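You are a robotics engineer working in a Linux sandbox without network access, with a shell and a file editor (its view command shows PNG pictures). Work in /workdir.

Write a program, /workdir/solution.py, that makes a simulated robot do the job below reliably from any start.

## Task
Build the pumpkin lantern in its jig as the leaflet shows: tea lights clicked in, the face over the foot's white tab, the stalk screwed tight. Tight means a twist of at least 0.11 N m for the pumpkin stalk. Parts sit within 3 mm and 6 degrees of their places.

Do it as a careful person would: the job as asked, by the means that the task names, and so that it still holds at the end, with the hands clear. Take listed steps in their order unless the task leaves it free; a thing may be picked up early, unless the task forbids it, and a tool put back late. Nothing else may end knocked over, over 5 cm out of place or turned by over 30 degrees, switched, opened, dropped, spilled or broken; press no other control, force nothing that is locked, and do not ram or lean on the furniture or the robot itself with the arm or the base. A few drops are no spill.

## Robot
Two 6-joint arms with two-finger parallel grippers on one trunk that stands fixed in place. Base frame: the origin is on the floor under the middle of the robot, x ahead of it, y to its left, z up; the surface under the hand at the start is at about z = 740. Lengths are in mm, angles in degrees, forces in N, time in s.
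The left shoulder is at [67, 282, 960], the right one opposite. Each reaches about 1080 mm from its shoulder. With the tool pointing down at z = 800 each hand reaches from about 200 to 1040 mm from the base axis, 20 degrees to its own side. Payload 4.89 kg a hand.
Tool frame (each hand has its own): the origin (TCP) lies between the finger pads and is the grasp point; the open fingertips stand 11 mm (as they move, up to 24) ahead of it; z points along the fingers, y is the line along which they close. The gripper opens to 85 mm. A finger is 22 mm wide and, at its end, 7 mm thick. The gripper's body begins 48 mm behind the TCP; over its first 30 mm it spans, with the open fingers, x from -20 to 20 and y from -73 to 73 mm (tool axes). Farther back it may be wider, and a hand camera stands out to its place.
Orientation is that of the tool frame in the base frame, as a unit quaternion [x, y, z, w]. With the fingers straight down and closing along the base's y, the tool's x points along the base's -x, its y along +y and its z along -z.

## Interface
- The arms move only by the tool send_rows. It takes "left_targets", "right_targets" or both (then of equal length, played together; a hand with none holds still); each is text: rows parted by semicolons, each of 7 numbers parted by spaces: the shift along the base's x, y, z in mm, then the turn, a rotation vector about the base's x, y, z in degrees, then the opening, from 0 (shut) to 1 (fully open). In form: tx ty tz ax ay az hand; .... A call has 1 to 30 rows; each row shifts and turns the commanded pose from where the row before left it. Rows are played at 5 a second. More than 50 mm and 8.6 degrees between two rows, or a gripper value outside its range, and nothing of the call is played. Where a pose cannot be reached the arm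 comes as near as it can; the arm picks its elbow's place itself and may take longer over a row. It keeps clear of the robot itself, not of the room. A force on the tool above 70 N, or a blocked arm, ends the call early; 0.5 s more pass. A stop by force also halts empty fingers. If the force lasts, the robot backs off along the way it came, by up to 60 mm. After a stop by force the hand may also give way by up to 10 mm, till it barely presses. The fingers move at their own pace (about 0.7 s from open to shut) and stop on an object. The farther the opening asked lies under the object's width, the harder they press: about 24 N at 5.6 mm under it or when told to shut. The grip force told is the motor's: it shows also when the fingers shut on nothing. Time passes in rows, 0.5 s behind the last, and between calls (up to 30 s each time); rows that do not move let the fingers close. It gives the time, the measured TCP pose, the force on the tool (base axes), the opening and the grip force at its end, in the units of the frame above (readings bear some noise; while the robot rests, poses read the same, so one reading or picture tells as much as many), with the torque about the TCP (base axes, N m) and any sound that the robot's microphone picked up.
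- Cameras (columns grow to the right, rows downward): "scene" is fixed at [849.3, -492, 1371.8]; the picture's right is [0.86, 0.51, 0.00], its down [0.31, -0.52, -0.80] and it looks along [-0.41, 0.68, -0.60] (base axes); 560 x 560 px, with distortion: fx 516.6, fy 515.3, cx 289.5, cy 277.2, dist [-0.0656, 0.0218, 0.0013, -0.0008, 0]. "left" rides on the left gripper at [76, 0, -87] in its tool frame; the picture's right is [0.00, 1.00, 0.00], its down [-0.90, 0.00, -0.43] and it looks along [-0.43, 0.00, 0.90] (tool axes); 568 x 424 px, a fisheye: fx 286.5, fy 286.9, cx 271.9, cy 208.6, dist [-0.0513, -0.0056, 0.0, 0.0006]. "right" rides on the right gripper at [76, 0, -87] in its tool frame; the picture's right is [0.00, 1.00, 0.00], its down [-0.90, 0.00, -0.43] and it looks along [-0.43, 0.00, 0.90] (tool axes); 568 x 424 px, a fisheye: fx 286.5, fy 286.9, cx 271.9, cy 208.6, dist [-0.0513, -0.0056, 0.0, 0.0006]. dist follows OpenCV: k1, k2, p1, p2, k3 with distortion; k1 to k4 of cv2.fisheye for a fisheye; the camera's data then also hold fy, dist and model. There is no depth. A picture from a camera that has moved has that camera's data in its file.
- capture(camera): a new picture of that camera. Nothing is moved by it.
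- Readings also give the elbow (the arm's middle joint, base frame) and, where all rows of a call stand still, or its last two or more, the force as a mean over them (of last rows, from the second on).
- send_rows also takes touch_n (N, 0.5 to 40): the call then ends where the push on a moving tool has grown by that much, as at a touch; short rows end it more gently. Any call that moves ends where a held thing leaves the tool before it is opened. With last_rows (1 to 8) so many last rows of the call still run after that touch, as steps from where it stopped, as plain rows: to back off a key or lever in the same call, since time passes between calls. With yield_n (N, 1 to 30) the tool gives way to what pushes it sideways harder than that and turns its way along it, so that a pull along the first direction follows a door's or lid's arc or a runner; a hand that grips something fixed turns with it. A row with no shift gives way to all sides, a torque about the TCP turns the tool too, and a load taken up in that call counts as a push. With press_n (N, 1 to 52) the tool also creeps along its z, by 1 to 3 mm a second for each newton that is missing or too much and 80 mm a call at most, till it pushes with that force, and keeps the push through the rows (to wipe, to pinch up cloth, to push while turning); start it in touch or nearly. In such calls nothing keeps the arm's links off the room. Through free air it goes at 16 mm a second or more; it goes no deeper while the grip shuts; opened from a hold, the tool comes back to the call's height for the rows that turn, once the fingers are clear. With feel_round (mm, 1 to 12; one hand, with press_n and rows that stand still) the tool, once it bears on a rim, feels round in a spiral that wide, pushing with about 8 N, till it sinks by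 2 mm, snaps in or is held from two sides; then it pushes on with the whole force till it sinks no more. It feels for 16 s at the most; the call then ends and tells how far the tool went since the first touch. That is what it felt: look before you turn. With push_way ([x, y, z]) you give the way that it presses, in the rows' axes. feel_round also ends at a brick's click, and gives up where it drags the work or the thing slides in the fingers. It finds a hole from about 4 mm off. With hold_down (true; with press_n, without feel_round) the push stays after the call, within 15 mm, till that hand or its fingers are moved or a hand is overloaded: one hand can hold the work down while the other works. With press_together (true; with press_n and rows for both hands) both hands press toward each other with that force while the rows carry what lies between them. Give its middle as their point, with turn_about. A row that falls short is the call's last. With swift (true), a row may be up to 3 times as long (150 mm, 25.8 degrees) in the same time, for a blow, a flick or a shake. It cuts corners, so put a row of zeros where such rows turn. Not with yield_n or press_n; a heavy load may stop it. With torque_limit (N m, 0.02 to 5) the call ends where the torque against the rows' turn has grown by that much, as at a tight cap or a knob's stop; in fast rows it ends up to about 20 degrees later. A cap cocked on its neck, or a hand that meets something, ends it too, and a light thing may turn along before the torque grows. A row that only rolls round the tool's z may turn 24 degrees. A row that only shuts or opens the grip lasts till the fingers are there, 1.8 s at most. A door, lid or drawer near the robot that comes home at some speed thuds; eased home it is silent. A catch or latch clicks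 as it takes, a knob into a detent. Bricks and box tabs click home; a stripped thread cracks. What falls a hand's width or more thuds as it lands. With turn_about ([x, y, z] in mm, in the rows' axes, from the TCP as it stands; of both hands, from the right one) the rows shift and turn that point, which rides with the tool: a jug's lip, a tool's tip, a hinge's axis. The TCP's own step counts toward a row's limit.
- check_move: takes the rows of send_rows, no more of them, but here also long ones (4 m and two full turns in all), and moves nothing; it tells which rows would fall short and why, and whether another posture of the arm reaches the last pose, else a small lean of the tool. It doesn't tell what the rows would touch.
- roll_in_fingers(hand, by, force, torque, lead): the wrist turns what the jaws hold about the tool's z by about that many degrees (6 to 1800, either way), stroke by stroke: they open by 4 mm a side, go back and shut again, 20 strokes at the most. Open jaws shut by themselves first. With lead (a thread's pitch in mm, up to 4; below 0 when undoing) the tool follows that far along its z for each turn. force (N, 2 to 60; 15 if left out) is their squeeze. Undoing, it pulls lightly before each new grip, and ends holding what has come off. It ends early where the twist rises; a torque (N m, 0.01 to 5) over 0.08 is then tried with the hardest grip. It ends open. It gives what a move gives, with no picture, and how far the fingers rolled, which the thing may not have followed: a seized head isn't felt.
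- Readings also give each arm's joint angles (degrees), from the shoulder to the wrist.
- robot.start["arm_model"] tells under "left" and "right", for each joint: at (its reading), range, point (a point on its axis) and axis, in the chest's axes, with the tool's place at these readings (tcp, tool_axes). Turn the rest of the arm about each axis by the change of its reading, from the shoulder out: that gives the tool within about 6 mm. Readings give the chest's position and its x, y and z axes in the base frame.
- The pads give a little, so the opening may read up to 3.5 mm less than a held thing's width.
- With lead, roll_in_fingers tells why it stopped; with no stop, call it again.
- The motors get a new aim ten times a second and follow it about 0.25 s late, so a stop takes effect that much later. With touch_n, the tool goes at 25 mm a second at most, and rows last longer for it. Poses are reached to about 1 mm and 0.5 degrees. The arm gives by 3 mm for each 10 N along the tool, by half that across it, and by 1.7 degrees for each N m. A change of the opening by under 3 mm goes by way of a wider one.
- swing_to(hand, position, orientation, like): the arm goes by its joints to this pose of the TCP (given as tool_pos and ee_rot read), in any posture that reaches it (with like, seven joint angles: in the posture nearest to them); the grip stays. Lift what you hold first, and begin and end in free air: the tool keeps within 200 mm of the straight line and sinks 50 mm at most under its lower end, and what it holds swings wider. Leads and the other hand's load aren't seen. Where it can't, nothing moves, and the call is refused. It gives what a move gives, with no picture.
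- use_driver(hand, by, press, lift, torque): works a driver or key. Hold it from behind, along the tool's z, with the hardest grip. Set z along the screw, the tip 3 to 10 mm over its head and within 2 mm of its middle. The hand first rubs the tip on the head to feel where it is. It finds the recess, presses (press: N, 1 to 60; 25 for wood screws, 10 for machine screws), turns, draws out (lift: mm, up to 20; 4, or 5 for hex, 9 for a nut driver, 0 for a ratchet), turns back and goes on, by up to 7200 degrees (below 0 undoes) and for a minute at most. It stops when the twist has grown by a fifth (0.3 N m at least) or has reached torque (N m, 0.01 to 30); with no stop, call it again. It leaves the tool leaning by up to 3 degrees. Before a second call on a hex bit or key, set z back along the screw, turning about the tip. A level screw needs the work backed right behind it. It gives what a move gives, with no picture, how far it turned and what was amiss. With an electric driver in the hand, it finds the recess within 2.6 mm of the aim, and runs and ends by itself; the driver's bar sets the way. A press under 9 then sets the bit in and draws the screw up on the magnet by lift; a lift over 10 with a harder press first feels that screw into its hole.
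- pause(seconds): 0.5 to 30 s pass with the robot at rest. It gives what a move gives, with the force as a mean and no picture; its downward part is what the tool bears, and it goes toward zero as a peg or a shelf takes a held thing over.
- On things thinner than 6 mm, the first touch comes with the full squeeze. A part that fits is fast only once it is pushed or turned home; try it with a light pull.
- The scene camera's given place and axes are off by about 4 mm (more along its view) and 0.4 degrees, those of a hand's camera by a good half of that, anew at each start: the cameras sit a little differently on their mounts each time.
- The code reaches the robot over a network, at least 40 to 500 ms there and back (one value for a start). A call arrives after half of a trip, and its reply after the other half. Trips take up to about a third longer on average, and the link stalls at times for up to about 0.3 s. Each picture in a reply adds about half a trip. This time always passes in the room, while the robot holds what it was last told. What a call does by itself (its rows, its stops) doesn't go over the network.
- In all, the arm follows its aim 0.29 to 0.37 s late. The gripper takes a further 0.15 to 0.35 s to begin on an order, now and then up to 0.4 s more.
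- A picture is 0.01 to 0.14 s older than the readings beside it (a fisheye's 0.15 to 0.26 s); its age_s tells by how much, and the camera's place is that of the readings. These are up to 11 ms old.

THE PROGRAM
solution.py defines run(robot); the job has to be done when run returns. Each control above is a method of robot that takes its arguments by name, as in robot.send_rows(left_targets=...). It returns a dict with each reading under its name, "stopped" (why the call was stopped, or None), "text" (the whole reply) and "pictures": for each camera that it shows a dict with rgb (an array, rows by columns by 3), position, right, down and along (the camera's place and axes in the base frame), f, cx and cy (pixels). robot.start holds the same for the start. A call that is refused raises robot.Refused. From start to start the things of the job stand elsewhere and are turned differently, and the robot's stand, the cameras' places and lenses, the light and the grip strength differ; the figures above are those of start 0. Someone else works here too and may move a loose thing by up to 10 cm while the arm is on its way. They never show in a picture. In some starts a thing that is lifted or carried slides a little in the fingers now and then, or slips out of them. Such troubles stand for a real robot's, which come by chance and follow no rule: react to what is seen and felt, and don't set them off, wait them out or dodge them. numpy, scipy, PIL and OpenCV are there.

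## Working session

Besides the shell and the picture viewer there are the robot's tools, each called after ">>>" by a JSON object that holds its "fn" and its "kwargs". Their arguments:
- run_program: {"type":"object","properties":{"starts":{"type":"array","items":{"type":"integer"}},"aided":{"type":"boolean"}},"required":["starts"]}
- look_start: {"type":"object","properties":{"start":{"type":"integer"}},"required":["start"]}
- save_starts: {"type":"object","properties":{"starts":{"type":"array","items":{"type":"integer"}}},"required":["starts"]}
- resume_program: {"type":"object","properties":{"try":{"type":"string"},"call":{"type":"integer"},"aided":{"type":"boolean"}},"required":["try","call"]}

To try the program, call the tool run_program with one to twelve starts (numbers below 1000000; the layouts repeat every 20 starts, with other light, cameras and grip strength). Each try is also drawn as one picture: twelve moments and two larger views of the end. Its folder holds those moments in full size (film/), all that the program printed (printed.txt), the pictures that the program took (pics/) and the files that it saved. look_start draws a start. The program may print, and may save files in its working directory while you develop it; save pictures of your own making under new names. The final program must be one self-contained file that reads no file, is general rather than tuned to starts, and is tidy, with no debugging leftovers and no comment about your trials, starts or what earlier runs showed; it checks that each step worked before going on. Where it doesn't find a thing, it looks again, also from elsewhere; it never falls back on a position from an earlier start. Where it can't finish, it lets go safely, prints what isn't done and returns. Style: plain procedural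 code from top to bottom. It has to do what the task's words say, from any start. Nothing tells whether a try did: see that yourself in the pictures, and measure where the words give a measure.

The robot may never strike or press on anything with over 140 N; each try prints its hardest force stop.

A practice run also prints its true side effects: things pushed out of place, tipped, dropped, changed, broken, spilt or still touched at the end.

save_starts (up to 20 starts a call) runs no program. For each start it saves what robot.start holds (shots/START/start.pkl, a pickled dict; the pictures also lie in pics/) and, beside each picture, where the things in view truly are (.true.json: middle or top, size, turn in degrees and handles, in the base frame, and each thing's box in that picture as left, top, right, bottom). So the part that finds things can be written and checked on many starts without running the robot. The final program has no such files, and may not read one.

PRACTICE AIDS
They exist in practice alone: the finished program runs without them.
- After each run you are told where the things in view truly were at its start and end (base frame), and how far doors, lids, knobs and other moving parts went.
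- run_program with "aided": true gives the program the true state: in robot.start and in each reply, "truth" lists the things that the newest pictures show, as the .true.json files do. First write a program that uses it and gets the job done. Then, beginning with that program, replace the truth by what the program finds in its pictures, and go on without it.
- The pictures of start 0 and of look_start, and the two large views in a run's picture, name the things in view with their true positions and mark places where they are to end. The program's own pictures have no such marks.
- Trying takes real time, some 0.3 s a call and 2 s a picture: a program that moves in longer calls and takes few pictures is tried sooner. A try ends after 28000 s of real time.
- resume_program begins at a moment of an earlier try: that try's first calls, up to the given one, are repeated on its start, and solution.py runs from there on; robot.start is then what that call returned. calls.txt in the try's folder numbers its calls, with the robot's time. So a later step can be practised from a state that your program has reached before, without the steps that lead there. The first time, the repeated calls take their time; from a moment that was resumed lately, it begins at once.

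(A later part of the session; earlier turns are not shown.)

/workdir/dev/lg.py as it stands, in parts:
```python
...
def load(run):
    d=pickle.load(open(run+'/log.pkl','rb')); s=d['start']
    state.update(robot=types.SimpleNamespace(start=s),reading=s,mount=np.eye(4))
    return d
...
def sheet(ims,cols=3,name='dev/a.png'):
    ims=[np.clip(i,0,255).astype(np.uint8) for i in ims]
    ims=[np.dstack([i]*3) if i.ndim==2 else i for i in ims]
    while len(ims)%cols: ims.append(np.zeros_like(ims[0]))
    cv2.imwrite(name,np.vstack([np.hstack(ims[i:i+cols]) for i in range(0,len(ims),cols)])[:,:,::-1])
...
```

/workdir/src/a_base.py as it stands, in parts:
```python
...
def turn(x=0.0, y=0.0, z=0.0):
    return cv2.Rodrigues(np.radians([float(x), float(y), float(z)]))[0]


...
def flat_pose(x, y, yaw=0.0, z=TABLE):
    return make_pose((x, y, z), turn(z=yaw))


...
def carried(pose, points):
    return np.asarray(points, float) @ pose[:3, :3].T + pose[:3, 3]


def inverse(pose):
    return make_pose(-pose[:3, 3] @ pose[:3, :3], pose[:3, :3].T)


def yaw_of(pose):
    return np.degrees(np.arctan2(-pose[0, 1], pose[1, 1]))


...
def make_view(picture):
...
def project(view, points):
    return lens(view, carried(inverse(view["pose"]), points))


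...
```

>>> {"fn": "run_program", "kwargs": {"starts": [15,147,125,145,149,143,151,139,119], "aided": true}}

```text
start 15: the program ran to its end; ended at 649 s after 268 calls; force stops 0; side effects: none; picture: runs/020_start15/film.png
truly, at the start (base frame, mm): pumpkin shell middle [376.0, -11.0, 786.0], turned 126.0 degrees; pumpkin lid middle [606.0, -158.0, 748.0], turned 154.0 degrees; leaf collar middle [729.0, -84.0, 744.0], turned -93.0 degrees; tea light middle [614.0, -289.0, 759.0], turned -18.0 degrees; tea light middle [761.0, 16.0, 759.0], turned 8.0 degrees; pumpkin stalk middle [718.0, -173.0, 756.0], turned -116.0 degrees; leaflet middle [816.0, 216.0, 873.0], turned -49.0 degrees; ghost middle [813.0, -375.0, 778.0], turned -45.0 degrees; house side middle [866.0, -322.0, 779.0], turned -45.0 degrees; slotted block middle [866.0, -322.0, 748.0], turned -45.0 degrees; door gable middle [919.0, -269.0, 811.0], turned -45.0 degrees; lantern foot middle [588.0, 1.0, 811.0], turned -45.0 degrees; ball of twine middle [501.0, 210.0, 776.0], turned -21.0 degrees; house roof middle [916.0, -548.0, 789.0], turned -45.0 degrees
truly, at the end (base frame, mm): pumpkin shell middle [598.0, 11.0, 800.0], turned -47.0 degrees; pumpkin lid middle [598.0, 11.0, 848.0], turned 65.0 degrees; leaf collar middle [600.0, 9.0, 860.0], turned -45.0 degrees; tea light middle [615.0, -7.0, 775.0], turned -14.0 degrees; tea light middle [580.0, 28.0, 775.0], turned 71.0 degrees; pumpkin stalk middle [598.0, 11.0, 881.0], turned 17.0 degrees; leaflet middle [816.0, 216.0, 873.0], turned -49.0 degrees; lantern foot middle [589.0, 2.0, 811.0], turned -45.0 degrees; ball of twine middle [501.0, 210.0, 776.0], turned -21.0 degrees
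The tea light is not where it was; looking around. | The lantern is built.
wall 964 cpu 22 sim 649 calls 268 pics 50

start 147: the program ran to its end; ended at 714 s after 297 calls; force stops 0; side effects: none; picture: runs/020_start147/film.png
truly, at the start (base frame, mm): pumpkin shell middle [463.0, 131.0, 786.0], turned -10.0 degrees; pumpkin lid middle [685.0, -121.0, 748.0], turned -7.0 degrees; leaf collar middle [758.0, 71.0, 744.0], turned 4.0 degrees; tea light middle [768.0, -160.0, 759.0], turned -113.0 degrees; tea light middle [609.0, -229.0, 759.0], turned 55.0 degrees; pumpkin stalk middle [812.0, -60.0, 756.0], turned 42.0 degrees; leaflet middle [799.0, 247.0, 873.0], turned -46.0 degrees; ball of twine middle [545.0, 246.0, 776.0], turned -81.0 degrees; lantern foot middle [588.0, 1.0, 811.0], turned -45.0 degrees; ghost middle [813.0, -375.0, 778.0], turned -45.0 degrees; house side middle [866.0, -322.0, 779.0], turned -45.0 degrees
truly, at the end (base frame, mm): pumpkin shell middle [598.0, 10.0, 800.0], turned -46.0 degrees; pumpkin lid middle [598.0, 10.0, 848.0], turned -96.0 degrees; leaf collar middle [600.0, 8.0, 860.0], turned -46.0 degrees; tea light middle [580.0, 28.0, 775.0], turned 3.0 degrees; tea light middle [615.0, -7.0, 775.0], turned -10.0 degrees; pumpkin stalk middle [598.0, 11.0, 881.0], turned 175.0 degrees; leaflet middle [799.0, 247.0, 873.0], turned -46.0 degrees; lantern foot middle [588.0, 1.0, 811.0], turned -44.0 degrees; ball of twine middle [545.0, 246.0, 776.0], turned -81.0 degrees
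The shell is not where it was; looking around. | The lantern is built.
wall 1028 cpu 24 sim 714 calls 297 pics 51

start 125: the program ran to its end; ended at 746 s after 316 calls; force stops 0; side effects: none; picture: runs/020_start125/film.png
truly, at the start (base frame, mm): pumpkin shell middle [540.0, -30.0, 786.0], turned 130.0 degrees; pumpkin lid middle [374.0, 182.0, 748.0], turned 49.0 degrees; leaf collar middle [800.0, -113.0, 744.0], turned 153.0 degrees; tea light middle [504.0, 183.0, 759.0], turned -153.0 degrees; tea light middle [707.0, -39.0, 759.0], turned -141.0 degrees; pumpkin stalk middle [795.0, 105.0, 756.0], turned 86.0 degrees; ghost middle [849.0, -269.0, 778.0], turned -45.0 degrees; lantern foot middle [624.0, 107.0, 811.0], turned -45.0 degrees; ball of twine middle [529.0, 327.0, 776.0], turned -56.0 degrees; house side middle [902.0, -216.0, 779.0], turned -45.0 degrees; slotted block middle [902.0, -216.0, 748.0], turned -45.0 degrees; door gable middle [955.0, -163.0, 811.0], turned -45.0 degrees; leaflet middle [905.0, 272.0, 873.0], turned -53.0 degrees; house roof middle [951.0, -442.0, 789.0], turned -45.0 degrees
truly, at the end (base frame, mm): pumpkin shell middle [632.0, 116.0, 800.0], turned -46.0 degrees; pumpkin lid middle [633.0, 117.0, 848.0], turned 21.0 degrees; leaf collar middle [632.0, 114.0, 860.0], turned -115.0 degrees; tea light middle [651.0, 99.0, 775.0], turned 78.0 degrees; tea light middle [615.0, 134.0, 775.0], turned -58.0 degrees; pumpkin stalk middle [633.0, 116.0, 881.0], turned 116.0 degrees; lantern foot middle [624.0, 107.0, 811.0], turned -45.0 degrees; ball of twine middle [529.0, 327.0, 776.0], turned -56.0 degrees
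The lid is not where it was; looking around. | The lantern is built.
wall 1034 cpu 31 sim 746 calls 316 pics 53

start 145: the program ran to its end; ended at 47 s after 24 calls; force stops 0; side effects: pressed on rack with the arm or base; picture: runs/020_start145/film.png
truly, at the start (base frame, mm): pumpkin shell middle [540.0, -30.0, 786.0], turned 130.0 degrees; pumpkin lid middle [374.0, 182.0, 748.0], turned 49.0 degrees; leaf collar middle [800.0, -113.0, 744.0], turned 153.0 degrees; tea light middle [504.0, 183.0, 759.0], turned -153.0 degrees; tea light middle [707.0, -39.0, 759.0], turned -141.0 degrees; pumpkin stalk middle [795.0, 105.0, 756.0], turned 86.0 degrees; lantern foot middle [624.0, 107.0, 811.0], turned -45.0 degrees; leaflet middle [905.0, 272.0, 873.0], turned -53.0 degrees; ball of twine middle [529.0, 327.0, 776.0], turned -56.0 degrees; ghost middle [849.0, -269.0, 778.0], turned -45.0 degrees; house side middle [902.0, -216.0, 779.0], turned -45.0 degrees; slotted block middle [902.0, -216.0, 748.0], turned -45.0 degrees; house roof middle [951.0, -442.0, 789.0], turned -45.0 degrees; door gable middle [955.0, -163.0, 811.0], turned -45.0 degrees
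truly, at the end (base frame, mm): pumpkin shell middle [540.0, -30.0, 786.0], turned 130.0 degrees; pumpkin lid middle [374.0, 182.0, 748.0], turned 49.0 degrees; leaf collar middle [800.0, -113.0, 744.0], turned 153.0 degrees; tea light middle [504.0, 183.0, 759.0], turned -153.0 degrees; tea light middle [707.0, -39.0, 759.0], turned -141.0 degrees; pumpkin stalk middle [795.0, 105.0, 756.0], turned 86.0 degrees; lantern foot middle [624.0, 107.0, 811.0], turned -45.0 degrees; ball of twine middle [529.0, 327.0, 776.0], turned -56.0 degrees; leaflet middle [905.0, 272.0, 873.0], turned -53.0 degrees
The left arm stopped short of its parking place. | Stopped: the arm was stopped on its way. Not done: tea light, tea light, shell, lid, collar, stalk.
wall 69 cpu 13 sim 47 calls 24 pics 7

start 149: the program ran to its end; ended at 717 s after 274 calls; force stops 0; side effects: none; picture: runs/020_start149/film.png
truly, at the start (base frame, mm): pumpkin shell middle [428.0, 161.0, 786.0], turned -82.0 degrees; pumpkin lid middle [538.0, 59.0, 748.0], turned -128.0 degrees; leaf collar middle [859.0, -3.0, 744.0], turned -17.0 degrees; tea light middle [730.0, 0.0, 759.0], turned -53.0 degrees; tea light middle [671.0, -179.0, 759.0], turned 43.0 degrees; pumpkin stalk middle [587.0, -85.0, 756.0], turned -151.0 degrees; ball of twine middle [582.0, 347.0, 776.0], turned -53.0 degrees; lantern foot middle [659.0, 143.0, 811.0], turned -45.0 degrees; ghost middle [884.0, -233.0, 778.0], turned -45.0 degrees; house side middle [937.0, -180.0, 779.0], turned -45.0 degrees; slotted block middle [937.0, -180.0, 748.0], turned -45.0 degrees; leaflet middle [924.0, 337.0, 873.0], turned -52.0 degrees; door gable middle [990.0, -127.0, 811.0], turned -45.0 degrees
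truly, at the end (base frame, mm): pumpkin shell middle [668.0, 151.0, 800.0], turned -44.0 degrees; pumpkin lid middle [668.0, 151.0, 848.0], turned -89.0 degrees; leaf collar middle [671.0, 150.0, 860.0], turned -46.0 degrees; tea light middle [650.0, 169.0, 775.0], turned 156.0 degrees; tea light middle [686.0, 135.0, 775.0], turned 127.0 degrees; pumpkin stalk middle [668.0, 152.0, 881.0], turned -166.0 degrees; lantern foot middle [659.0, 143.0, 811.0], turned -44.0 degrees; ball of twine middle [582.0, 347.0, 776.0], turned -53.0 degrees
The tea light is not where it was; looking around. | The lantern is built.
wall 974 cpu 28 sim 717 calls 274 pics 52

start 143: the program ran to its end; ended at 631 s after 259 calls; force stops 0; side effects: none; picture: runs/020_start143/film.png
truly, at the start (base frame, mm): pumpkin shell middle [520.0, 265.0, 786.0], turned -55.0 degrees; pumpkin lid middle [291.0, 23.0, 748.0], turned -103.0 degrees; leaf collar middle [497.0, -71.0, 744.0], turned -97.0 degrees; tea light middle [355.0, 141.0, 759.0], turned -40.0 degrees; tea light middle [503.0, -217.0, 759.0], turned -22.0 degrees; pumpkin stalk middle [425.0, -46.0, 756.0], turned -89.0 degrees; door gable middle [560.0, -340.0, 811.0], turned -90.0 degrees; ball of twine middle [649.0, 318.0, 776.0], turned -97.0 degrees; house side middle [485.0, -340.0, 779.0], turned -90.0 degrees; slotted block middle [485.0, -340.0, 748.0], turned -90.0 degrees; leaflet middle [844.0, 36.0, 873.0], turned -98.0 degrees; ghost middle [410.0, -340.0, 778.0], turned -90.0 degrees; ball of twine middle [715.0, 680.0, 1067.0], turned -130.0 degrees; lantern foot middle [517.0, 85.0, 811.0], turned -90.0 degrees; leaflet middle [799.0, -535.0, 873.0], turned -90.0 degrees
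truly, at the end (base frame, mm): pumpkin shell middle [530.0, 85.0, 800.0], turned -89.0 degrees; pumpkin lid middle [530.0, 85.0, 848.0], turned 111.0 degrees; leaf collar middle [530.0, 82.0, 860.0], turned -89.0 degrees; tea light middle [530.0, 60.0, 775.0], turned 158.0 degrees; tea light middle [530.0, 110.0, 775.0], turned 43.0 degrees; pumpkin stalk middle [530.0, 85.0, 881.0], turned 65.0 degrees; lantern foot middle [517.0, 85.0, 811.0], turned -89.0 degrees; ball of twine middle [649.0, 318.0, 776.0], turned -97.0 degrees
The tea light is not where it was; looking around. | The lantern is built.
wall 904 cpu 28 sim 631 calls 259 pics 48

start 151: the program ran to its end; ended at 659 s after 299 calls; force stops 0; side effects: none; picture: runs/020_start151/film.png
truly, at the start (base frame, mm): pumpkin shell middle [392.0, 195.0, 786.0], turned 25.0 degrees; pumpkin lid middle [367.0, -106.0, 748.0], turned 144.0 degrees; leaf collar middle [270.0, -52.0, 744.0], turned -88.0 degrees; tea light middle [582.0, 67.0, 759.0], turned -168.0 degrees; tea light middle [290.0, -175.0, 759.0], turned 86.0 degrees; pumpkin stalk middle [396.0, -195.0, 756.0], turned -120.0 degrees; ball of twine middle [542.0, 229.0, 776.0], turned -80.0 degrees; leaflet middle [721.0, -45.0, 873.0], turned -90.0 degrees; door gable middle [510.0, -390.0, 811.0], turned -90.0 degrees; lantern foot middle [467.0, 35.0, 811.0], turned -90.0 degrees; house side middle [435.0, -390.0, 779.0], turned -90.0 degrees; ball of twine middle [665.0, 630.0, 1067.0], turned -130.0 degrees; slotted block middle [435.0, -390.0, 748.0], turned -90.0 degrees; ghost middle [360.0, -390.0, 778.0], turned -90.0 degrees
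truly, at the end (base frame, mm): pumpkin shell middle [480.0, 34.0, 800.0], turned -90.0 degrees; pumpkin lid middle [480.0, 34.0, 848.0], turned 134.0 degrees; leaf collar middle [479.0, 37.0, 860.0], turned 126.0 degrees; tea light middle [480.0, 60.0, 775.0], turned -69.0 degrees; tea light middle [480.0, 10.0, 775.0], turned -71.0 degrees; pumpkin stalk middle [480.0, 35.0, 881.0], turned -23.0 degrees; lantern foot middle [467.0, 35.0, 811.0], turned -89.0 degrees; ball of twine middle [542.0, 229.0, 776.0], turned -80.0 degrees; leaflet middle [721.0, -45.0, 873.0], turned -90.0 degrees
The lantern is built.
wall 980 cpu 26 sim 659 calls 299 pics 45

start 139: the program ran to its end; ended at 650 s after 285 calls; force stops 0; side effects: none; picture: runs/020_start139/film.png
truly, at the start (base frame, mm): pumpkin shell middle [356.0, 211.0, 786.0], turned -86.0 degrees; pumpkin lid middle [341.0, -106.0, 748.0], turned -79.0 degrees; leaf collar middle [543.0, -183.0, 744.0], turned -48.0 degrees; tea light middle [440.0, -113.0, 759.0], turned 176.0 degrees; tea light middle [284.0, -6.0, 759.0], turned 124.0 degrees; pumpkin stalk middle [469.0, -239.0, 756.0], turned -146.0 degrees; ball of twine middle [599.0, 236.0, 776.0], turned -90.0 degrees; door gable middle [510.0, -390.0, 811.0], turned -90.0 degrees; leaflet middle [773.0, -37.0, 873.0], turned -91.0 degrees; lantern foot middle [467.0, 35.0, 811.0], turned -90.0 degrees; house side middle [435.0, -390.0, 779.0], turned -90.0 degrees; slotted block middle [435.0, -390.0, 748.0], turned -90.0 degrees; leaflet middle [749.0, -585.0, 873.0], turned -90.0 degrees; ghost middle [360.0, -390.0, 778.0], turned -90.0 degrees
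truly, at the end (base frame, mm): pumpkin shell middle [479.0, 34.0, 800.0], turned -89.0 degrees; pumpkin lid middle [479.0, 35.0, 848.0], turned -119.0 degrees; leaf collar middle [482.0, 34.0, 860.0], turned -18.0 degrees; tea light middle [480.0, 60.0, 775.0], turned -134.0 degrees; tea light middle [480.0, 10.0, 775.0], turned -43.0 degrees; pumpkin stalk middle [480.0, 35.0, 881.0], turned -16.0 degrees; lantern foot middle [467.0, 35.0, 811.0], turned -90.0 degrees; ball of twine middle [599.0, 236.0, 776.0], turned -90.0 degrees; leaflet middle [773.0, -37.0, 873.0], turned -91.0 degrees
The lantern is built.
wall 932 cpu 26 sim 650 calls 285 pics 49

start 119: the program ran to its end; ended at 701 s after 276 calls; force stops 0; side effects: none; picture: runs/020_start119/film.png
truly, at the start (base frame, mm): pumpkin shell middle [356.0, 211.0, 786.0], turned -86.0 degrees; pumpkin lid middle [341.0, -106.0, 748.0], turned -79.0 degrees; leaf collar middle [543.0, -183.0, 744.0], turned -48.0 degrees; tea light middle [440.0, -113.0, 759.0], turned 176.0 degrees; tea light middle [284.0, -6.0, 759.0], turned 124.0 degrees; pumpkin stalk middle [469.0, -239.0, 756.0], turned -146.0 degrees; ball of twine middle [599.0, 236.0, 776.0], turned -90.0 degrees; door gable middle [510.0, -390.0, 811.0], turned -90.0 degrees; lantern foot middle [467.0, 35.0, 811.0], turned -90.0 degrees; house side middle [435.0, -390.0, 779.0], turned -90.0 degrees; leaflet middle [773.0, -37.0, 873.0], turned -91.0 degrees; slotted block middle [435.0, -390.0, 748.0], turned -90.0 degrees; leaflet middle [749.0, -585.0, 873.0], turned -90.0 degrees; ghost middle [360.0, -390.0, 778.0], turned -90.0 degrees; garden base middle [480.0, -585.0, 748.0], turned -90.0 degrees
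truly, at the end (base frame, mm): pumpkin shell middle [480.0, 34.0, 800.0], turned -89.0 degrees; pumpkin lid middle [480.0, 35.0, 848.0], turned -93.0 degrees; leaf collar middle [483.0, 34.0, 860.0], turned -18.0 degrees; tea light middle [480.0, 10.0, 775.0], turned 38.0 degrees; tea light middle [480.0, 60.0, 775.0], turned 176.0 degrees; pumpkin stalk middle [480.0, 35.0, 881.0], turned -13.0 degrees; lantern foot middle [467.0, 35.0, 811.0], turned -89.0 degrees; ball of twine middle [599.0, 236.0, 776.0], turned -90.0 degrees; leaflet middle [773.0, -37.0, 873.0], turned -91.0 degrees
The tea light is not where it was; looking around. | The lantern is built.
wall 991 cpu 26 sim 701 calls 276 pics 48
```

```bash
cd /workdir; cat runs/020_start145/moves.txt | cut -c1-520; cat runs/020_start145/out.txt; ls runs/020_start145 runs/020_start145/film runs/020_start145/pics; OMP_NUM_THREADS=1 python3 dev/st.py 'runs/020_*'
```

```text
1 send_rows {'right_targets': (12, '0.000 0.000 0.000 0.000 0.000 0.000 1.000')} 
    t 5.5 [682.9, 51.5, 1051.3] F [1.3, 0.1, 0.4] T [0.02, 0.03, 0.0] w 85.5 0.0 q7 -48.4  
2 send_rows {'right_targets': (1, '0.000 0.000 0.000 0.000 0.000 0.000 1.000')} 
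    t 6.5 [683.0, 51.1, 1051.4] F [0.0, -0.5, -0.7] T [0.01, 0.0, 0.0] w 85.5 0.0 q7 -48.4  
4 send_rows {'left_targets': (30, '-17.993 2.102 6.310 0.000 0.000 0.000 1.000'), 'touch_n': 10} 
    t 10.2 [683.0, 51.2, 1051.4] F [0.2, -0.4, 0.1] T [-0.04, -0.02, -0.01] w 85.5 0.1 q7 -48.4 stopped in row 2 (left hand): the arm was blocked (forearm on something outside); the commanded pose is now the measured one {'the left forearm leant on something, up to 71 N': '', 'hardest press of base, trunk or arm so far': '66 N', 'stops so far': 1, 'stopped in row 2 (left hand)': 'the arm was blocked (forearm on something outside); the commanded pose is now the measured one'}
5 send_rows {'right_targets': (8, '0.000 0.000 0.000 0.000 0.000 0.000 1.000')} 
    t 11.4 [652.7, 72.6, 1049.6] F [-1.2, 0.2, 0.3] T [0.0, -0.01, 0.02] w 85.5 0.1 q7 -41.0  {'right hand out of reach, approached as far as the arm can': 'row 2 (row 2: the arm would meet the other arm; short by 4.0 mm and 1.0 degrees)', 'hardest press of base, trunk or arm so far': '66 N', 'stops so far': 1}
6 send_rows {'right_targets': (1, '0.000 0.000 0.000 0.000 0.000 0.000 1.000')} 
    t 12.3 [652.9, 72.4, 1049.7] F [-0.1, 1.1, -1.1] T [0.0, 0.0, 0.0] w 85.5 0.1 q7 -41.1  {'hardest press of base, trunk or arm so far': '66 N', 'stops so far': 1}
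8 send_rows {'right_targets': (8, '0.000 0.000 0.000 0.000 0.000 0.000 1.000')} 
    t 13.7 [652.9, 72.4, 1049.7] F [-0.2, -0.8, -0.7] T [0.03, 0.0, -0.02] w 85.5 0.1 q7 -41.1  {'right hand out of reach, approached as far as the arm can': 'row 2 (row 2: the arm would meet the other arm; short by 29.0 mm and 7.0 degrees)', 'hardest press of base, trunk or arm so far': '66 N', 'stops so far': 1}
9 send_rows {'right_targets': (1, '0.000 0.000 0.000 0.000 0.000 0.000 1.000')} 
    t 14.7 [652.9, 72.4, 1049.7] F [-0.1, 0.3, 0.3] T [-0.01, 0.02, 0.02] w 85.5 0.1 q7 -41.1  {'hardest press of base, trunk or arm so far': '66 N', 'stops so far': 1}
11 send_rows {'right_targets': (9, '0.000 0.000 0.000 0.000 0.000 0.000 1.000')} 
    t 17.5 [638.8, -53.7, 1051.2] F [-1.3, 0.8, 0.5] T [0.0, -0.02, -0.03] w 85.5 0.0 q7 -3.4  {'hardest press of base, trunk or arm so far': '66 N', 'stops so far': 1}
12 send_rows {'right_targets': (1, '0.000 0.000 0.000 0.000 0.000 0.000 1.000')} 
    t 18.4 [638.8, -53.6, 1051.0] F [-0.6, -0.2, -0.7] T [-0.03, -0.05, 0.0] w 85.5 0.0 q7 -3.5  {'hardest press of base, trunk or arm so far': '66 N', 'stops so far': 1}
14 send_rows {'right_targets': (8, '0.000 0.000 0.000 0.000 0.000 0.000 1.000')} 
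    t 21.0 [768.0, -99.9, 1051.1] F [0.2, 0.8, 0.1] T [0.0, 0.0, 0.03] w 85.5 0.0 q7 -47.3  {'hardest press of base, trunk or arm so far': '66 N', 'stops so far': 1}
15 send_rows {'right_targets': (1, '0.000 0.000 0.000 0.000 0.000 0.000 1.000')} 
    t 22.0 [767.9, -99.7, 1051.2] F [-0.3, -0.9, -0.7] T [-0.01, 0.01, 0.02] w 85.5 0.1 q7 -47.2  {'hardest press of base, trunk or arm so far': '66 N', 'stops so far': 1}
17 send_rows {'right_targets': (18, '0.000 0.000 0.000 0.000 0.000 0.000 1.000')} 
    t 26.6 [802.4, -57.0, 1048.3] F [-0.3, 0.3, -0.8] T [0.04, -0.03, -0.01] w 85.5 0.1 q7 72.7  {'hardest press of base, trunk or arm so far': '66 N', 'stops so far': 1}
18 send_rows {'right_targets': (1, '0.000 0.000 0.000 0.000 0.000 0.000 1.000')} 
    t 27.6 [802.3, -57.0, 1048.1] F [0.0, 0.2, 0.7] T [0.03, 0.0, -0.01] w 85.5 0.0 q7 72.7  {'hardest press of base, trunk or arm so far': '66 N', 'stops so far': 1}
20 send_rows {'right_targets': (6, '0.000 0.000 0.000 0.000 0.000 0.000 1.000')} 
    t 29.8 [676.3, 19.9, 1051.1] F [-0.1, 1.3, 0.8] T [0.0, 0.01, 0.01] w 85.5 0.1 q7 106.9  {'hardest press of base, trunk or arm so far': '66 N', 'stops so far': 1}
21 send_rows {'right_targets': (1, '0.000 0.000 0.000 0.000 0.000 0.000 1.000')} 
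    t 30.7 [676.9, 19.5, 1050.9] F [0.4, -0.2, -0.3] T [-0.01, -0.01, -0.02] w 85.5 0.1 q7 106.8  {'hardest press of base, trunk or arm so far': '66 N', 'stops so far': 1}
23 send_rows {'right_targets': (25, '0.000 0.000 0.000 0.000 0.000 0.000 1.000')} 
    t 44.1 [615.8, 52.6, 1043.1] F [-16.0, -36.3, 16.6] T [1.75, -0.49, 0.22] w 82.0 0.1 q7 45.4 stopped in row 12 (left hand): the arm was blocked (hand on the other arm); the commanded pose is now the measured one {'the left forearm leant on something, up to 362 N': '', 'hardest press of base, trunk or arm so far': '348 N', 'stops so far': 2, 'stopped in row 12 (left hand)': 'the arm was blocked (hand on the other arm); the commanded pose is now the measured one'}
24 send_rows {'right_targets': (2, '0.000 0.000 6.900 0.000 0.000 0.000 1.000')} 
    t 47.3 [620.0, 47.0, 1050.9] F [-3.9, -21.5, 7.7] T [0.49, -0.16, 0.02] w 79.4 0.1 q7 44.6  {'the left forearm leant on something, up to 337 N': '', 'hardest press of base, trunk or arm so far': '348 N', 'stops so far': 2}
The left arm stopped short of its parking place.
mount [-3.61, -0.89, -2.19, 0.09, 0.1, -0.37, 632.7, 116.93, -44.97, 0.4, 0.04, 0.0] 0.88
   cand tea light [503.3 183.2] 0.67 0.85 1.0
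   cand tea light [707.2 -38.9] 0.47 0.67 1.0
   cand shell [539.5 -29.7] 1.0 0.69 0.9
   cand shell [1039.5  370.3] 0.54 0.68 0.02
   cand lid [372.7 182.6] 0.99 0.99 0.94
   cand collar [ 803.  -113.9] 0.92 0.93 1.0
   cand stalk [794.8 105.8] 1.0 0.99 1.0
   cand stalk [ 848.4 -279.6] 0.88 0.42 0.37
tea light t 30.7
Stopped: the arm was stopped on its way. Not done: tea light, tea light, shell, lid, collar, stalk.
runs/020_start145:
calls.txt
film
film.png
log.pkl
moves.txt
out.txt
pics
printed.txt
solution.py

runs/020_start145/film:
00_0s.png
01_6s.png
02_6s.png
03_11s.png
04_11s.png
05_18s.png
06_18s.png
07_27s.png
08_27s.png
09_46s.png
10_46s.png
11_47s.png

runs/020_start145/pics:
000_left.json
000_left.png
000_right.json
000_right.png
000_scene.json
000_scene.png
004_right.json
004_right.png
009_right.json
009_right.png
012_right.json
012_right.png
016_right.json
016_right.png
019_right.json
019_right.png
023_right.json
023_right.png
026_right.json
026_right.png
tart119 tea h0.11 - | tea?   
tart125 she sit(2.2,1.0,-0.2) | lid - | lid? | col h0.67 | sta c6 fetch - | sta L3 hold0.48   
tart139 tea dn5.0 | tea L4 | lid hold0.16 dn2.7 - | col h0.67 hold0.57   
tart143 tea h0.67 | tea h0.09 - | tea? | lid c4   
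tart145 tea - LEANT  {'the arm was blocked (forearm on something outside)', 'the arm was blocked (hand on the other arm)'}
tart147 she h0.16 - | she? | sta L5 hold0.54 sit(2.2,0.82,0.0)   
tart149 tea c3 | tea h0.13 - | tea? | she c4 | col c6 fetch h0.66 - | col h0.66 hold0.57 | sta c5   
start15 tea h0.1 - | tea? h0.69 | tea c5 | lid L4 | col hold0.55 | sta sit(3.4,0.9,0.0)   
tart151 tea L5 | she L5   
```

View /workdir/runs/020_start145/film.png

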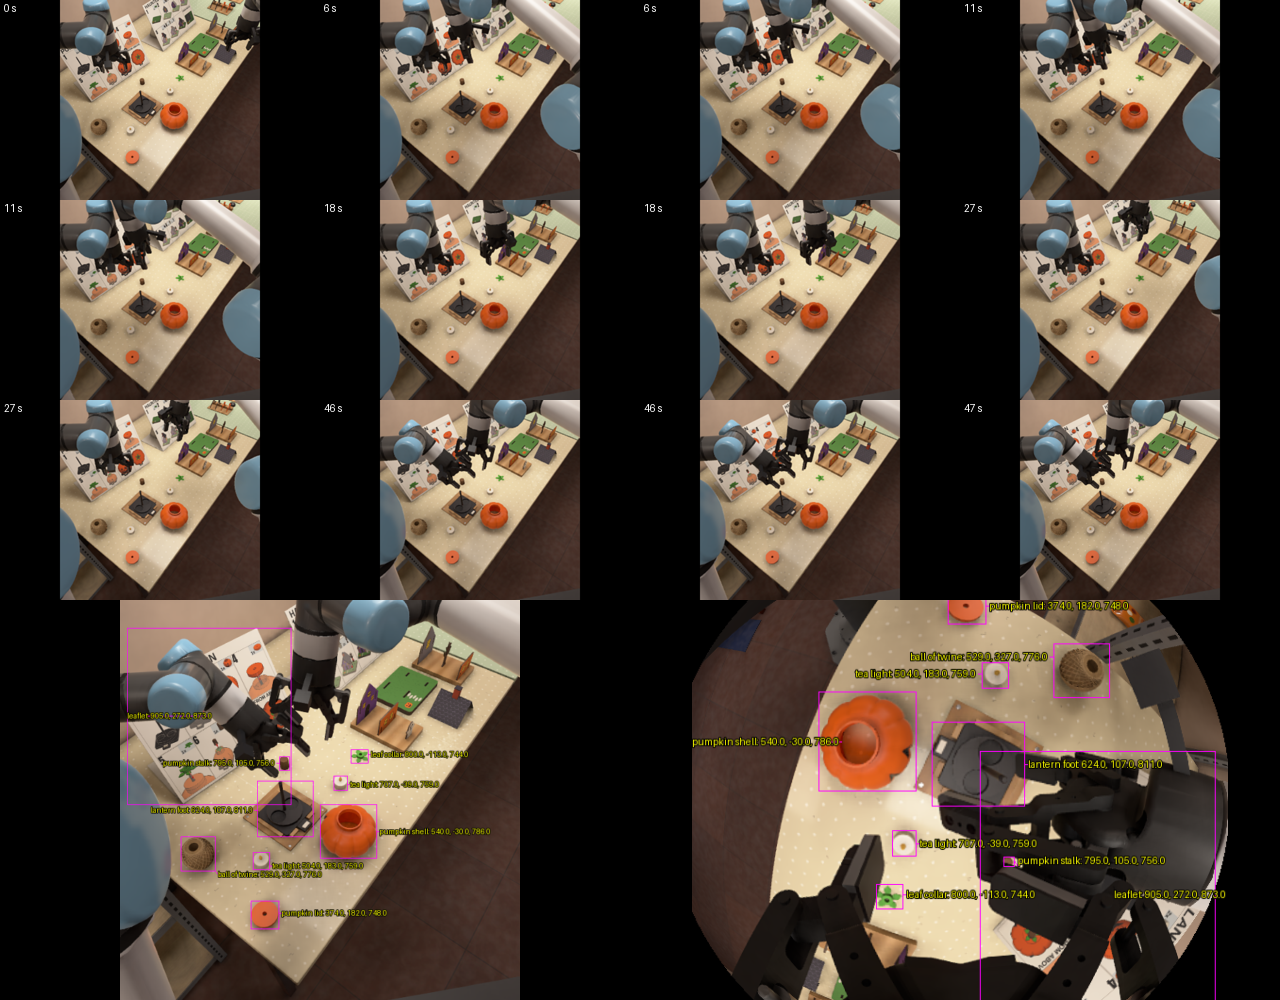

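```bash
cd /workdir; cat > dev/t16.py <<'E'
from lg import *
np.set_printoptions(precision=1,suppress=True,linewidth=220)
d=pickle.load(open('runs/020_start145/log.pkl','rb')); s=d['start']
print(s['left_tool_pos'],s['left_joint angles'],s['left_elbow'])
m=s['arm_model']['left']
for k in m: print(k,np.array(m[k]))
for e in d['log']: print(e['n'],e['r']['left_tool_pos'],e['r']['left_joint angles'],e['r']['left_elbow'],e['r']['left_contact_force'])
for i in (125,149,15,147):
    s=pickle.load(open(f'runs/020_start{i}/log.pkl','rb'))['start']; print(i,s['left_tool_pos'],s['left_joint angles'],s['left_elbow'])
E
OMP_NUM_THREADS=1 python3 dev/t16.py; cat dev/lg.py; python3 -c "
from PIL import Image
im=Image.new('RGB',(1700,570))
x=0
for n in ('scene','left','right'):
    a=Image.open(f'/workdir/runs/020_start145/pics/000_{n}.png'); im.paste(a,(x,0)); x+=a.width
im.save('/workdir/dev/v145.png')"
```

```text
[680.3, 212.2, 987.6] [6.7, 23.2, 0.0, 84.8, 108.0, 90.0, 6.7] [226.2, 394.3, 1347.0]
at [  6.7  23.2   0.   84.8 108.   90.    6.7]
range [[-170.  170.]
 [ -95.  112.]
 [   0.    0.]
 [   2.  164.]
 [ -66.  273.]
 [-170.  170.]
 [-175.  175.]]
point [[ 60.  420.    0. ]
 [ 43.9 282.9   0. ]
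 [ 43.9 282.9   0. ]
 [225.3 393.5 390.7]
 [595.6 350.  269.6]
 [580.8 223.8 269.6]
 [680.1 212.2 169.7]]
axis [[ 0.   0.  -1. ]
 [ 0.1  1.   0. ]
 [ 0.   0.   0. ]
 [ 0.1  1.   0. ]
 [-0.1 -1.   0. ]
 [ 1.  -0.1  0. ]
 [-0.  -0.   1. ]]
slides [False False False False False False False]
tcp [680.2 212.2  27.6]
tool_axes [[-1.  0. -0.]
 [ 0.  1.  0.]
 [ 0.  0. -1.]]
3 [680.4, 212.3, 987.5] [6.7, 23.2, 0.0, 84.8, 108.0, 90.0, 6.7] [226.2, 394.3, 1347.0] [-0.3, 0.2, 0.0]
7 [656.0, 199.0, 993.8] [8.2, 20.7, 0.0, 87.3, 107.6, 90.1, 7.9] [207.7, 391.0, 1355.9] [0.8, -0.3, -0.5]
10 [656.0, 199.0, 993.8] [8.2, 20.7, 0.0, 87.3, 107.6, 90.1, 7.9] [207.7, 391.0, 1355.9] [0.5, -0.2, 0.3]
13 [656.0, 199.0, 993.7] [8.2, 20.7, 0.0, 87.3, 107.6, 90.1, 7.9] [207.7, 391.0, 1355.9] [0.4, 0.0, 0.3]
16 [656.0, 199.1, 993.8] [8.2, 20.7, 0.0, 87.3, 107.6, 90.1, 7.9] [207.7, 391.0, 1355.9] [-0.1, 0.1, 0.1]
19 [656.0, 199.0, 993.8] [8.2, 20.7, 0.0, 87.3, 107.6, 90.1, 7.9] [207.7, 391.0, 1355.9] [0.1, 0.0, -0.1]
22 [656.0, 199.1, 993.7] [8.2, 20.7, 0.0, 87.3, 107.6, 90.1, 7.9] [207.7, 391.0, 1355.9] [0.2, -0.4, 0.3]
125 [606.1, 190.6, 1035.4] [9.7, 13.2, 0.0, 91.1, 104.3, 90.0, 9.7] [153.8, 395.0, 1373.2]
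149 [566.0, 213.2, 1029.9] [8.0, 7.3, 0.0, 99.0, 106.2, 90.0, 8.1] [114.7, 408.6, 1381.6]
15 [727.9, 301.7, 1050.4] [-1.3, 24.6, 0.0, 73.4, 97.9, 90.0, -1.3] [234.8, 419.3, 1345.7]
147 [702.4, 274.9, 1062.0] [1.0, 21.6, 0.0, 75.9, 97.5, 90.0, 1.0] [217.4, 407.7, 1356.5]
from main import *
import pickle, types, glob, sys, time
def load(run):
    d=pickle.load(open(run+'/log.pkl','rb')); s=d['start']
    state.update(robot=types.SimpleNamespace(start=s),reading=s,mount=np.eye(4))
    return d
def view_of(l,mount=None):
    state['reading']=l['r']; state['mount']=l['mount'] if mount is None else mount
    v=hand_view(l['pic']); v['truth']=l['truth']; v['tag']=l['tag']; v['n']=l['n']; return v
def truths(views):
    T={}
    for v in views:
        for t in v['truth'] or []: T[(t['name'],tuple(t['centre']))]=t
    return list(T.values())
def sheet(ims,cols=3,name='dev/a.png'):
    ims=[np.clip(i,0,255).astype(np.uint8) for i in ims]
    ims=[np.dstack([i]*3) if i.ndim==2 else i for i in ims]
    while len(ims)%cols: ims.append(np.zeros_like(ims[0]))
    cv2.imwrite(name,np.vstack([np.hstack(ims[i:i+cols]) for i in range(0,len(ims),cols)])[:,:,::-1])
def masked(v):
    im=v['rgb'].copy(); im[v['valid']==0]=im[v['valid']==0]*0.6+[0,60,100]; return im
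def surveyed(run):
    d=load(run); V=[view_of(l,np.eye(4)) for l in d['log'] if 'find_jig' in l['tag'] or 'survey' in l['tag']][:7]
    T=truths(V); f=[t for t in T if t['name']=='lantern foot'][0]
    P=np.array(f['centre'])+turn(z=f['yaw'])@[0,13,0]
    foot=calibrate(flat_pose(P[0],P[1],f['yaw']),V)
    return V,T,foot
TN={'tea light':'tea light','shell':'pumpkin shell','lid':'pumpkin lid','collar':'leaf collar','stalk':'pumpkin stalk'}
HT={'tea light':38,'shell':93,'lid':15,'collar':9,'stalk':32}
def crop(v,items,size=420,pad=14):
    U=[]
    for outline,pose in items:
        M=inverse(v['pose'])@pose; U.append(lens(v,carried(M,outline(inverse(M)[:3,3])[:,:3])))
    A=np.vstack(U); c=(A.min(0)+A.max(0))/2; w=(A.max(0)-A.min(0)).max()/2+pad; k=size/2/w
    im=cv2.warpAffine(v['rgb'],np.array([[k,0,size/2-k*c[0]],[0,k,size/2-k*c[1]]]),(size,size),flags=cv2.INTER_CUBIC)
    for u,col in zip(U,[(0,0,255),(0,255,0),(255,0,255)]):
        for p in u: cv2.circle(im,tuple(np.round((p-c)*k+size/2).astype(int)),1,col,-1)
    return im
def hist(run):
    d=load(run)
    for i,l in enumerate(d['log']): print(i,l['n'],l['tag'],l['r']['t'],l['r']['right_tool_pos'],l['r']['right_gripper_width'])
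```

View /workdir/dev/v145.png

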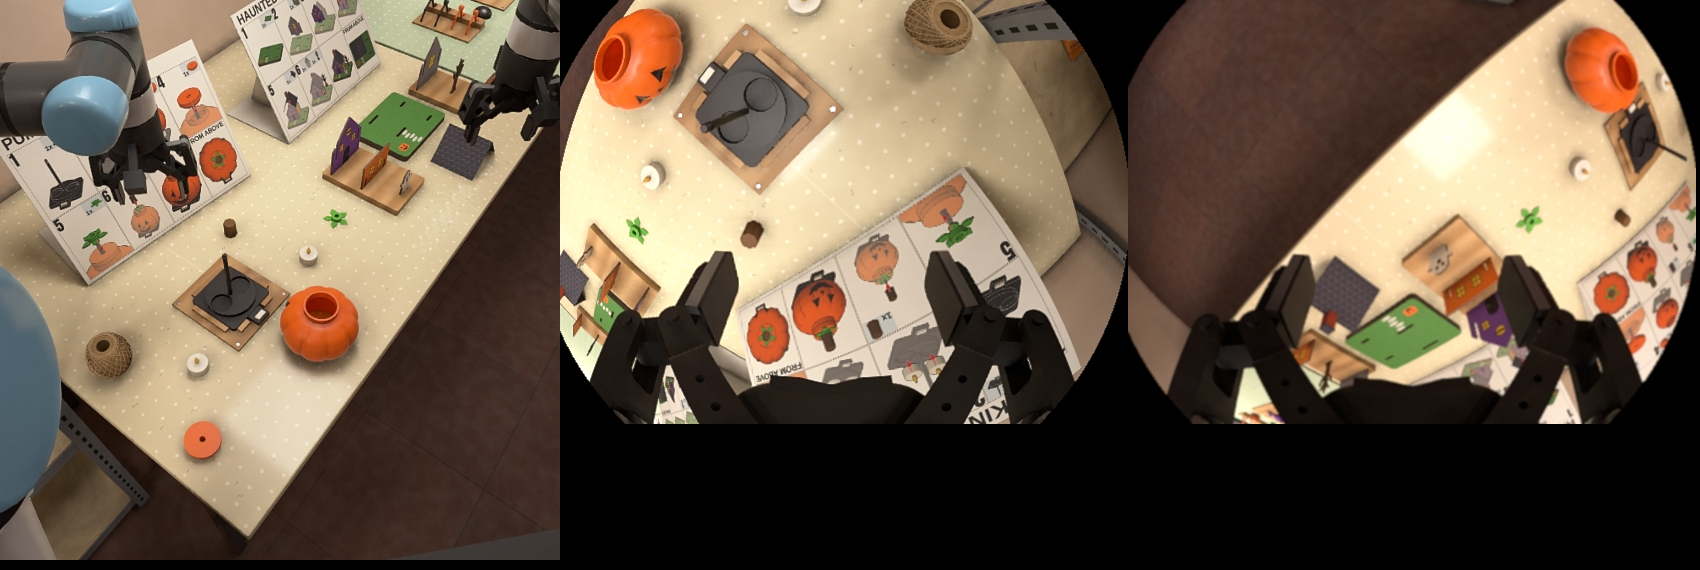

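```bash
cd /workdir
cat > dev/t17.py <<'E'
from lg import *
import json,os
np.set_printoptions(precision=0,suppress=True,linewidth=220)
def tr(i): return [t for f in glob.glob(f'shots/{i}/**/*.true.json',recursive=True) for t in (lambda j: j if isinstance(j,list) else j.get('things',[]))(json.load(open(f)))]
def jig_of(i):
    f=[t for t in tr(i%20) if t['name']=='lantern foot'][0]
    return flat_pose(*(np.array(f['centre'])+turn(z=f['yaw'])@[0,13,0])[:2],f['yaw'],0)
def start_of(i): return pickle.load(open(f'shots/{i}/start.pkl','rb'))
if __name__=='__main__':
    for i in range(20):
        J=jig_of(i); print(i,J[:2,3],round(yaw_of(J)),'base in jig',inverse(J)[:2,3],[carried(inverse(J),t['centre']).tolist() and np.round(carried(inverse(J),t['centre'])).tolist() for t in tr(i) if t['name']=='house side'][:1])
    ims=[]
    for i,c in ((145,'left'),(125,'left'),(149,'left'),(15,'left'),(147,'left'),(143,'left'),(0,'scene'),(3,'scene'),(15,'scene')):
        s=start_of(i); v=make_view(s['pictures'][c]); J=jig_of(i); im=v['rgb'].copy()
        for z in range(0,1500,40):
            p=carried(J,(-330,135,z)); q=carried(inverse(v['pose']),p)
            if q[2]>0: cv2.circle(im,tuple(np.round(project(v,p)).astype(int)),2,(0,255,0) if z%200 else (255,0,0),-1)
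        o=np.zeros((560,568,3),np.float32); o[:im.shape[0],:im.shape[1]]=im; ims.append(o[:424] if c=='left' else o[:424])
    sheet(ims,3)
E
OMP_NUM_THREADS=1 python3 dev/t17.py
```

```text
0 [597. 152.] -45 base in jig [-315. -530.] [[425.0, -45.0, 779.0]]
1 [633.  46.] -45 base in jig [-415. -480.] []
2 [597.  10.] -45 base in jig [-415. -429.] [[425.0, -45.0, 779.0]]
3 [530.  85.] -90 base in jig [  85. -530.] [[425.0, -45.0, 779.0]]
4 [633. 116.] -45 base in jig [-366. -530.] [[425.0, -45.0, 779.0]]
5 [633. 116.] -45 base in jig [-366. -530.] [[425.0, -45.0, 779.0]]
6 [597.  81.] -45 base in jig [-365. -480.] [[425.0, -45.0, 779.0]]
7 [597.  10.] -45 base in jig [-415. -429.] [[425.0, -45.0, 779.0]]
8 [ 480. -265.] -90 base in jig [-265. -480.] [[425.0, -45.0, 779.0]]
9 [668. 152.] -45 base in jig [-365. -580.] []
10 [ 480. -315.] -90 base in jig [-315. -480.] [[425.0, -45.0, 779.0]]
11 [480.  35.] -90 base in jig [  35. -480.] [[425.0, -45.0, 779.0]]
12 [597.  10.] -45 base in jig [-415. -429.] [[425.0, -45.0, 779.0]]
13 [668.  81.] -45 base in jig [-415. -530.] []
14 [633.  46.] -45 base in jig [-415. -480.] [[425.0, -45.0, 779.0]]
15 [597.  10.] -45 base in jig [-415. -429.] [[425.0, -45.0, 779.0]]
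16 [597.  81.] -45 base in jig [-365. -480.] [[425.0, -45.0, 779.0]]
17 [633. 187.] -45 base in jig [-315. -580.] [[425.0, -45.0, 779.0]]
18 [668.  81.] -45 base in jig [-415. -530.] [[425.0, -45.0, 779.0]]
19 [480.  35.] -90 base in jig [  35. -480.] [[425.0, -45.0, 779.0]]
```

View /workdir/dev/a.png

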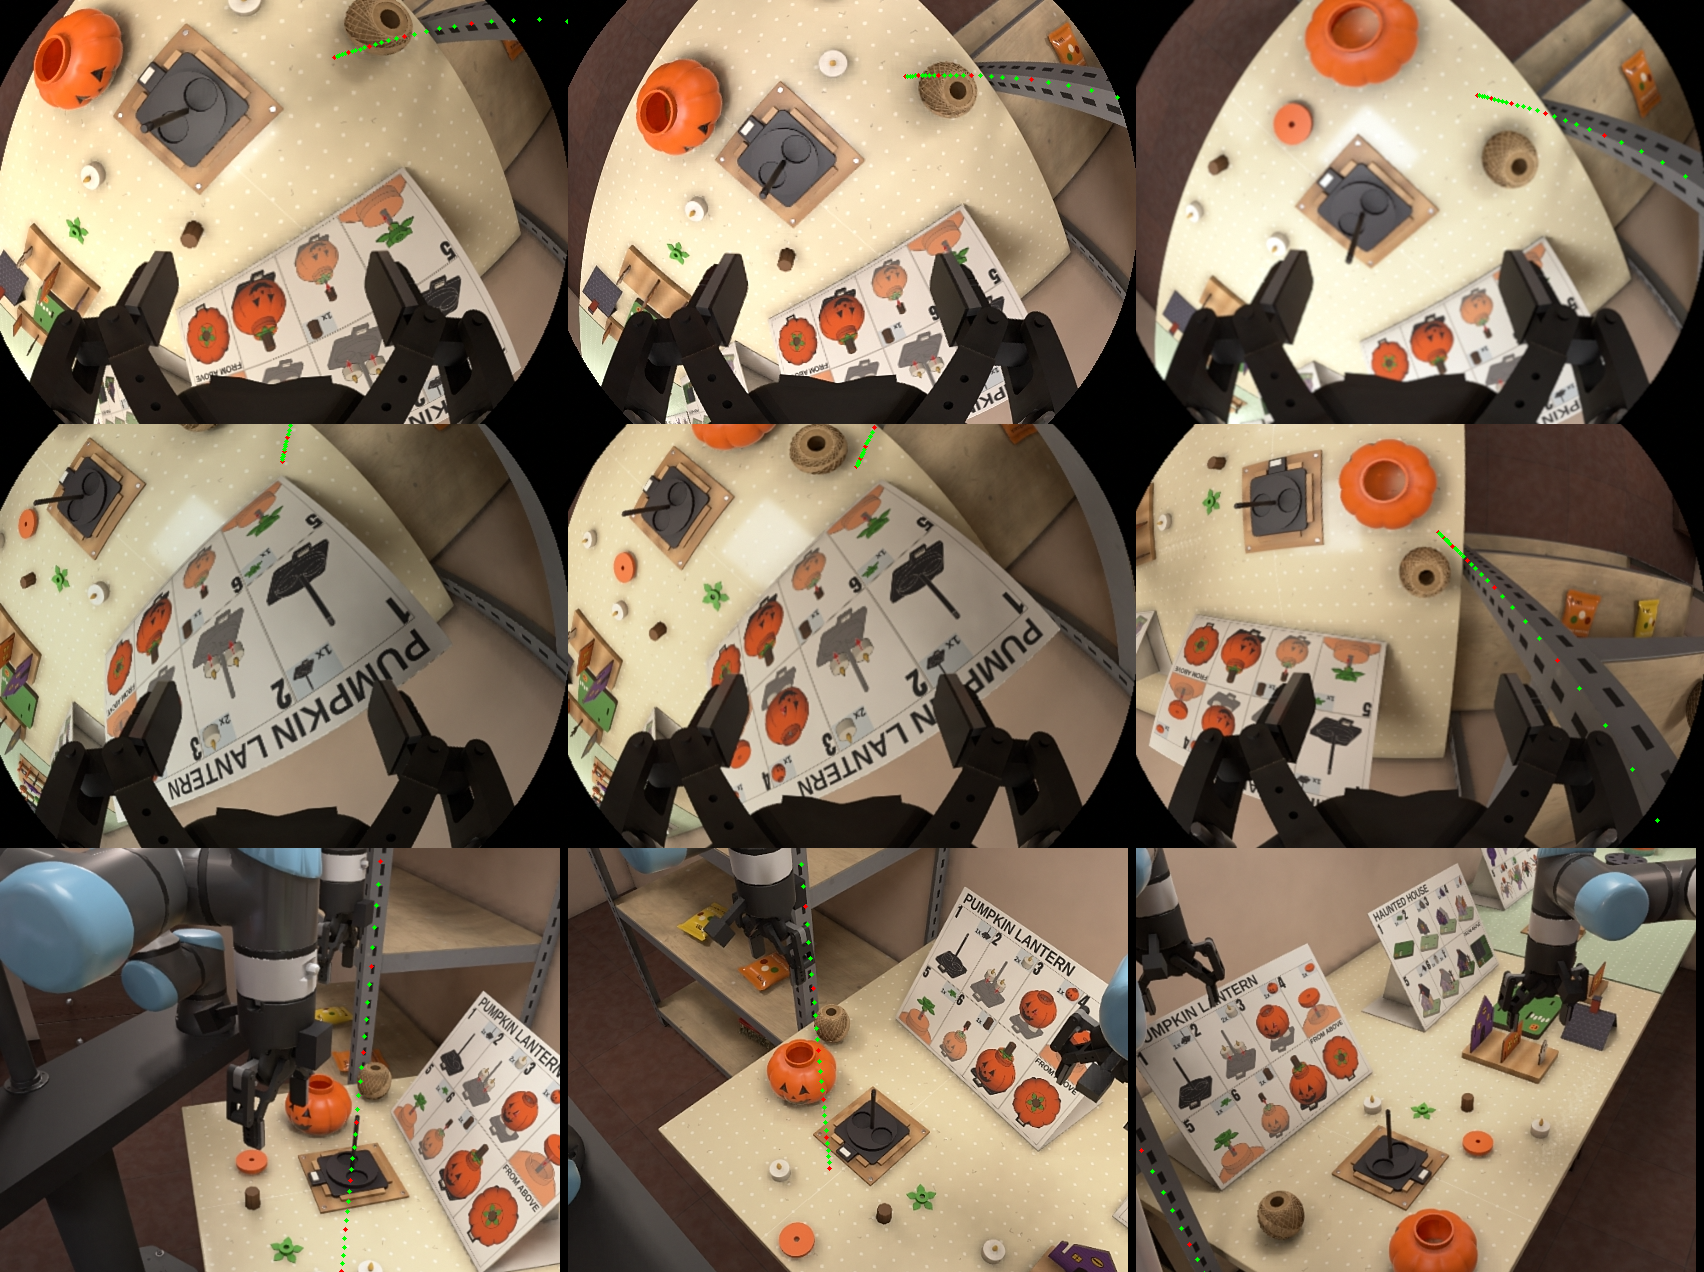

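>>> {"fn": "save_starts", "kwargs": {"starts": [162,165,166,167,169,172,175,176,177,182,184,185,186,187,189,192,195,196,197,198]}}

```text
shots/162: start.pkl, pics/000_scene.true.json, pics/000_right.true.json, pics/000_left.true.json
shots/165: start.pkl, pics/000_scene.true.json, pics/000_right.true.json, pics/000_left.true.json
shots/166: start.pkl, pics/000_scene.true.json, pics/000_right.true.json, pics/000_left.true.json
shots/167: start.pkl, pics/000_scene.true.json, pics/000_right.true.json, pics/000_left.true.json
shots/169: start.pkl, pics/000_scene.true.json, pics/000_right.true.json, pics/000_left.true.json
shots/172: start.pkl, pics/000_scene.true.json, pics/000_right.true.json, pics/000_left.true.json
shots/175: start.pkl, pics/000_scene.true.json, pics/000_right.true.json, pics/000_left.true.json
shots/176: start.pkl, pics/000_scene.true.json, pics/000_right.true.json, pics/000_left.true.json
shots/177: start.pkl, pics/000_scene.true.json, pics/000_right.true.json, pics/000_left.true.json
shots/182: start.pkl, pics/000_scene.true.json, pics/000_right.true.json, pics/000_left.true.json
shots/184: start.pkl, pics/000_scene.true.json, pics/000_right.true.json, pics/000_left.true.json
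shots/185: start.pkl, pics/000_scene.true.json, pics/000_right.true.json, pics/000_left.true.json
shots/186: start.pkl, pics/000_scene.true.json, pics/000_right.true.json, pics/000_left.true.json
shots/187: start.pkl, pics/000_scene.true.json, pics/000_right.true.json, pics/000_left.true.json
shots/189: start.pkl, pics/000_scene.true.json, pics/000_right.true.json, pics/000_left.true.json
shots/192: start.pkl, pics/000_scene.true.json, pics/000_right.true.json, pics/000_left.true.json
shots/195: start.pkl, pics/000_scene.true.json, pics/000_right.true.json, pics/000_left.true.json
shots/196: start.pkl, pics/000_scene.true.json, pics/000_right.true.json, pics/000_left.true.json
shots/197: start.pkl, pics/000_scene.true.json, pics/000_right.true.json, pics/000_left.true.json
shots/198: start.pkl, pics/000_scene.true.json, pics/000_right.true.json, pics/000_left.true.json
```

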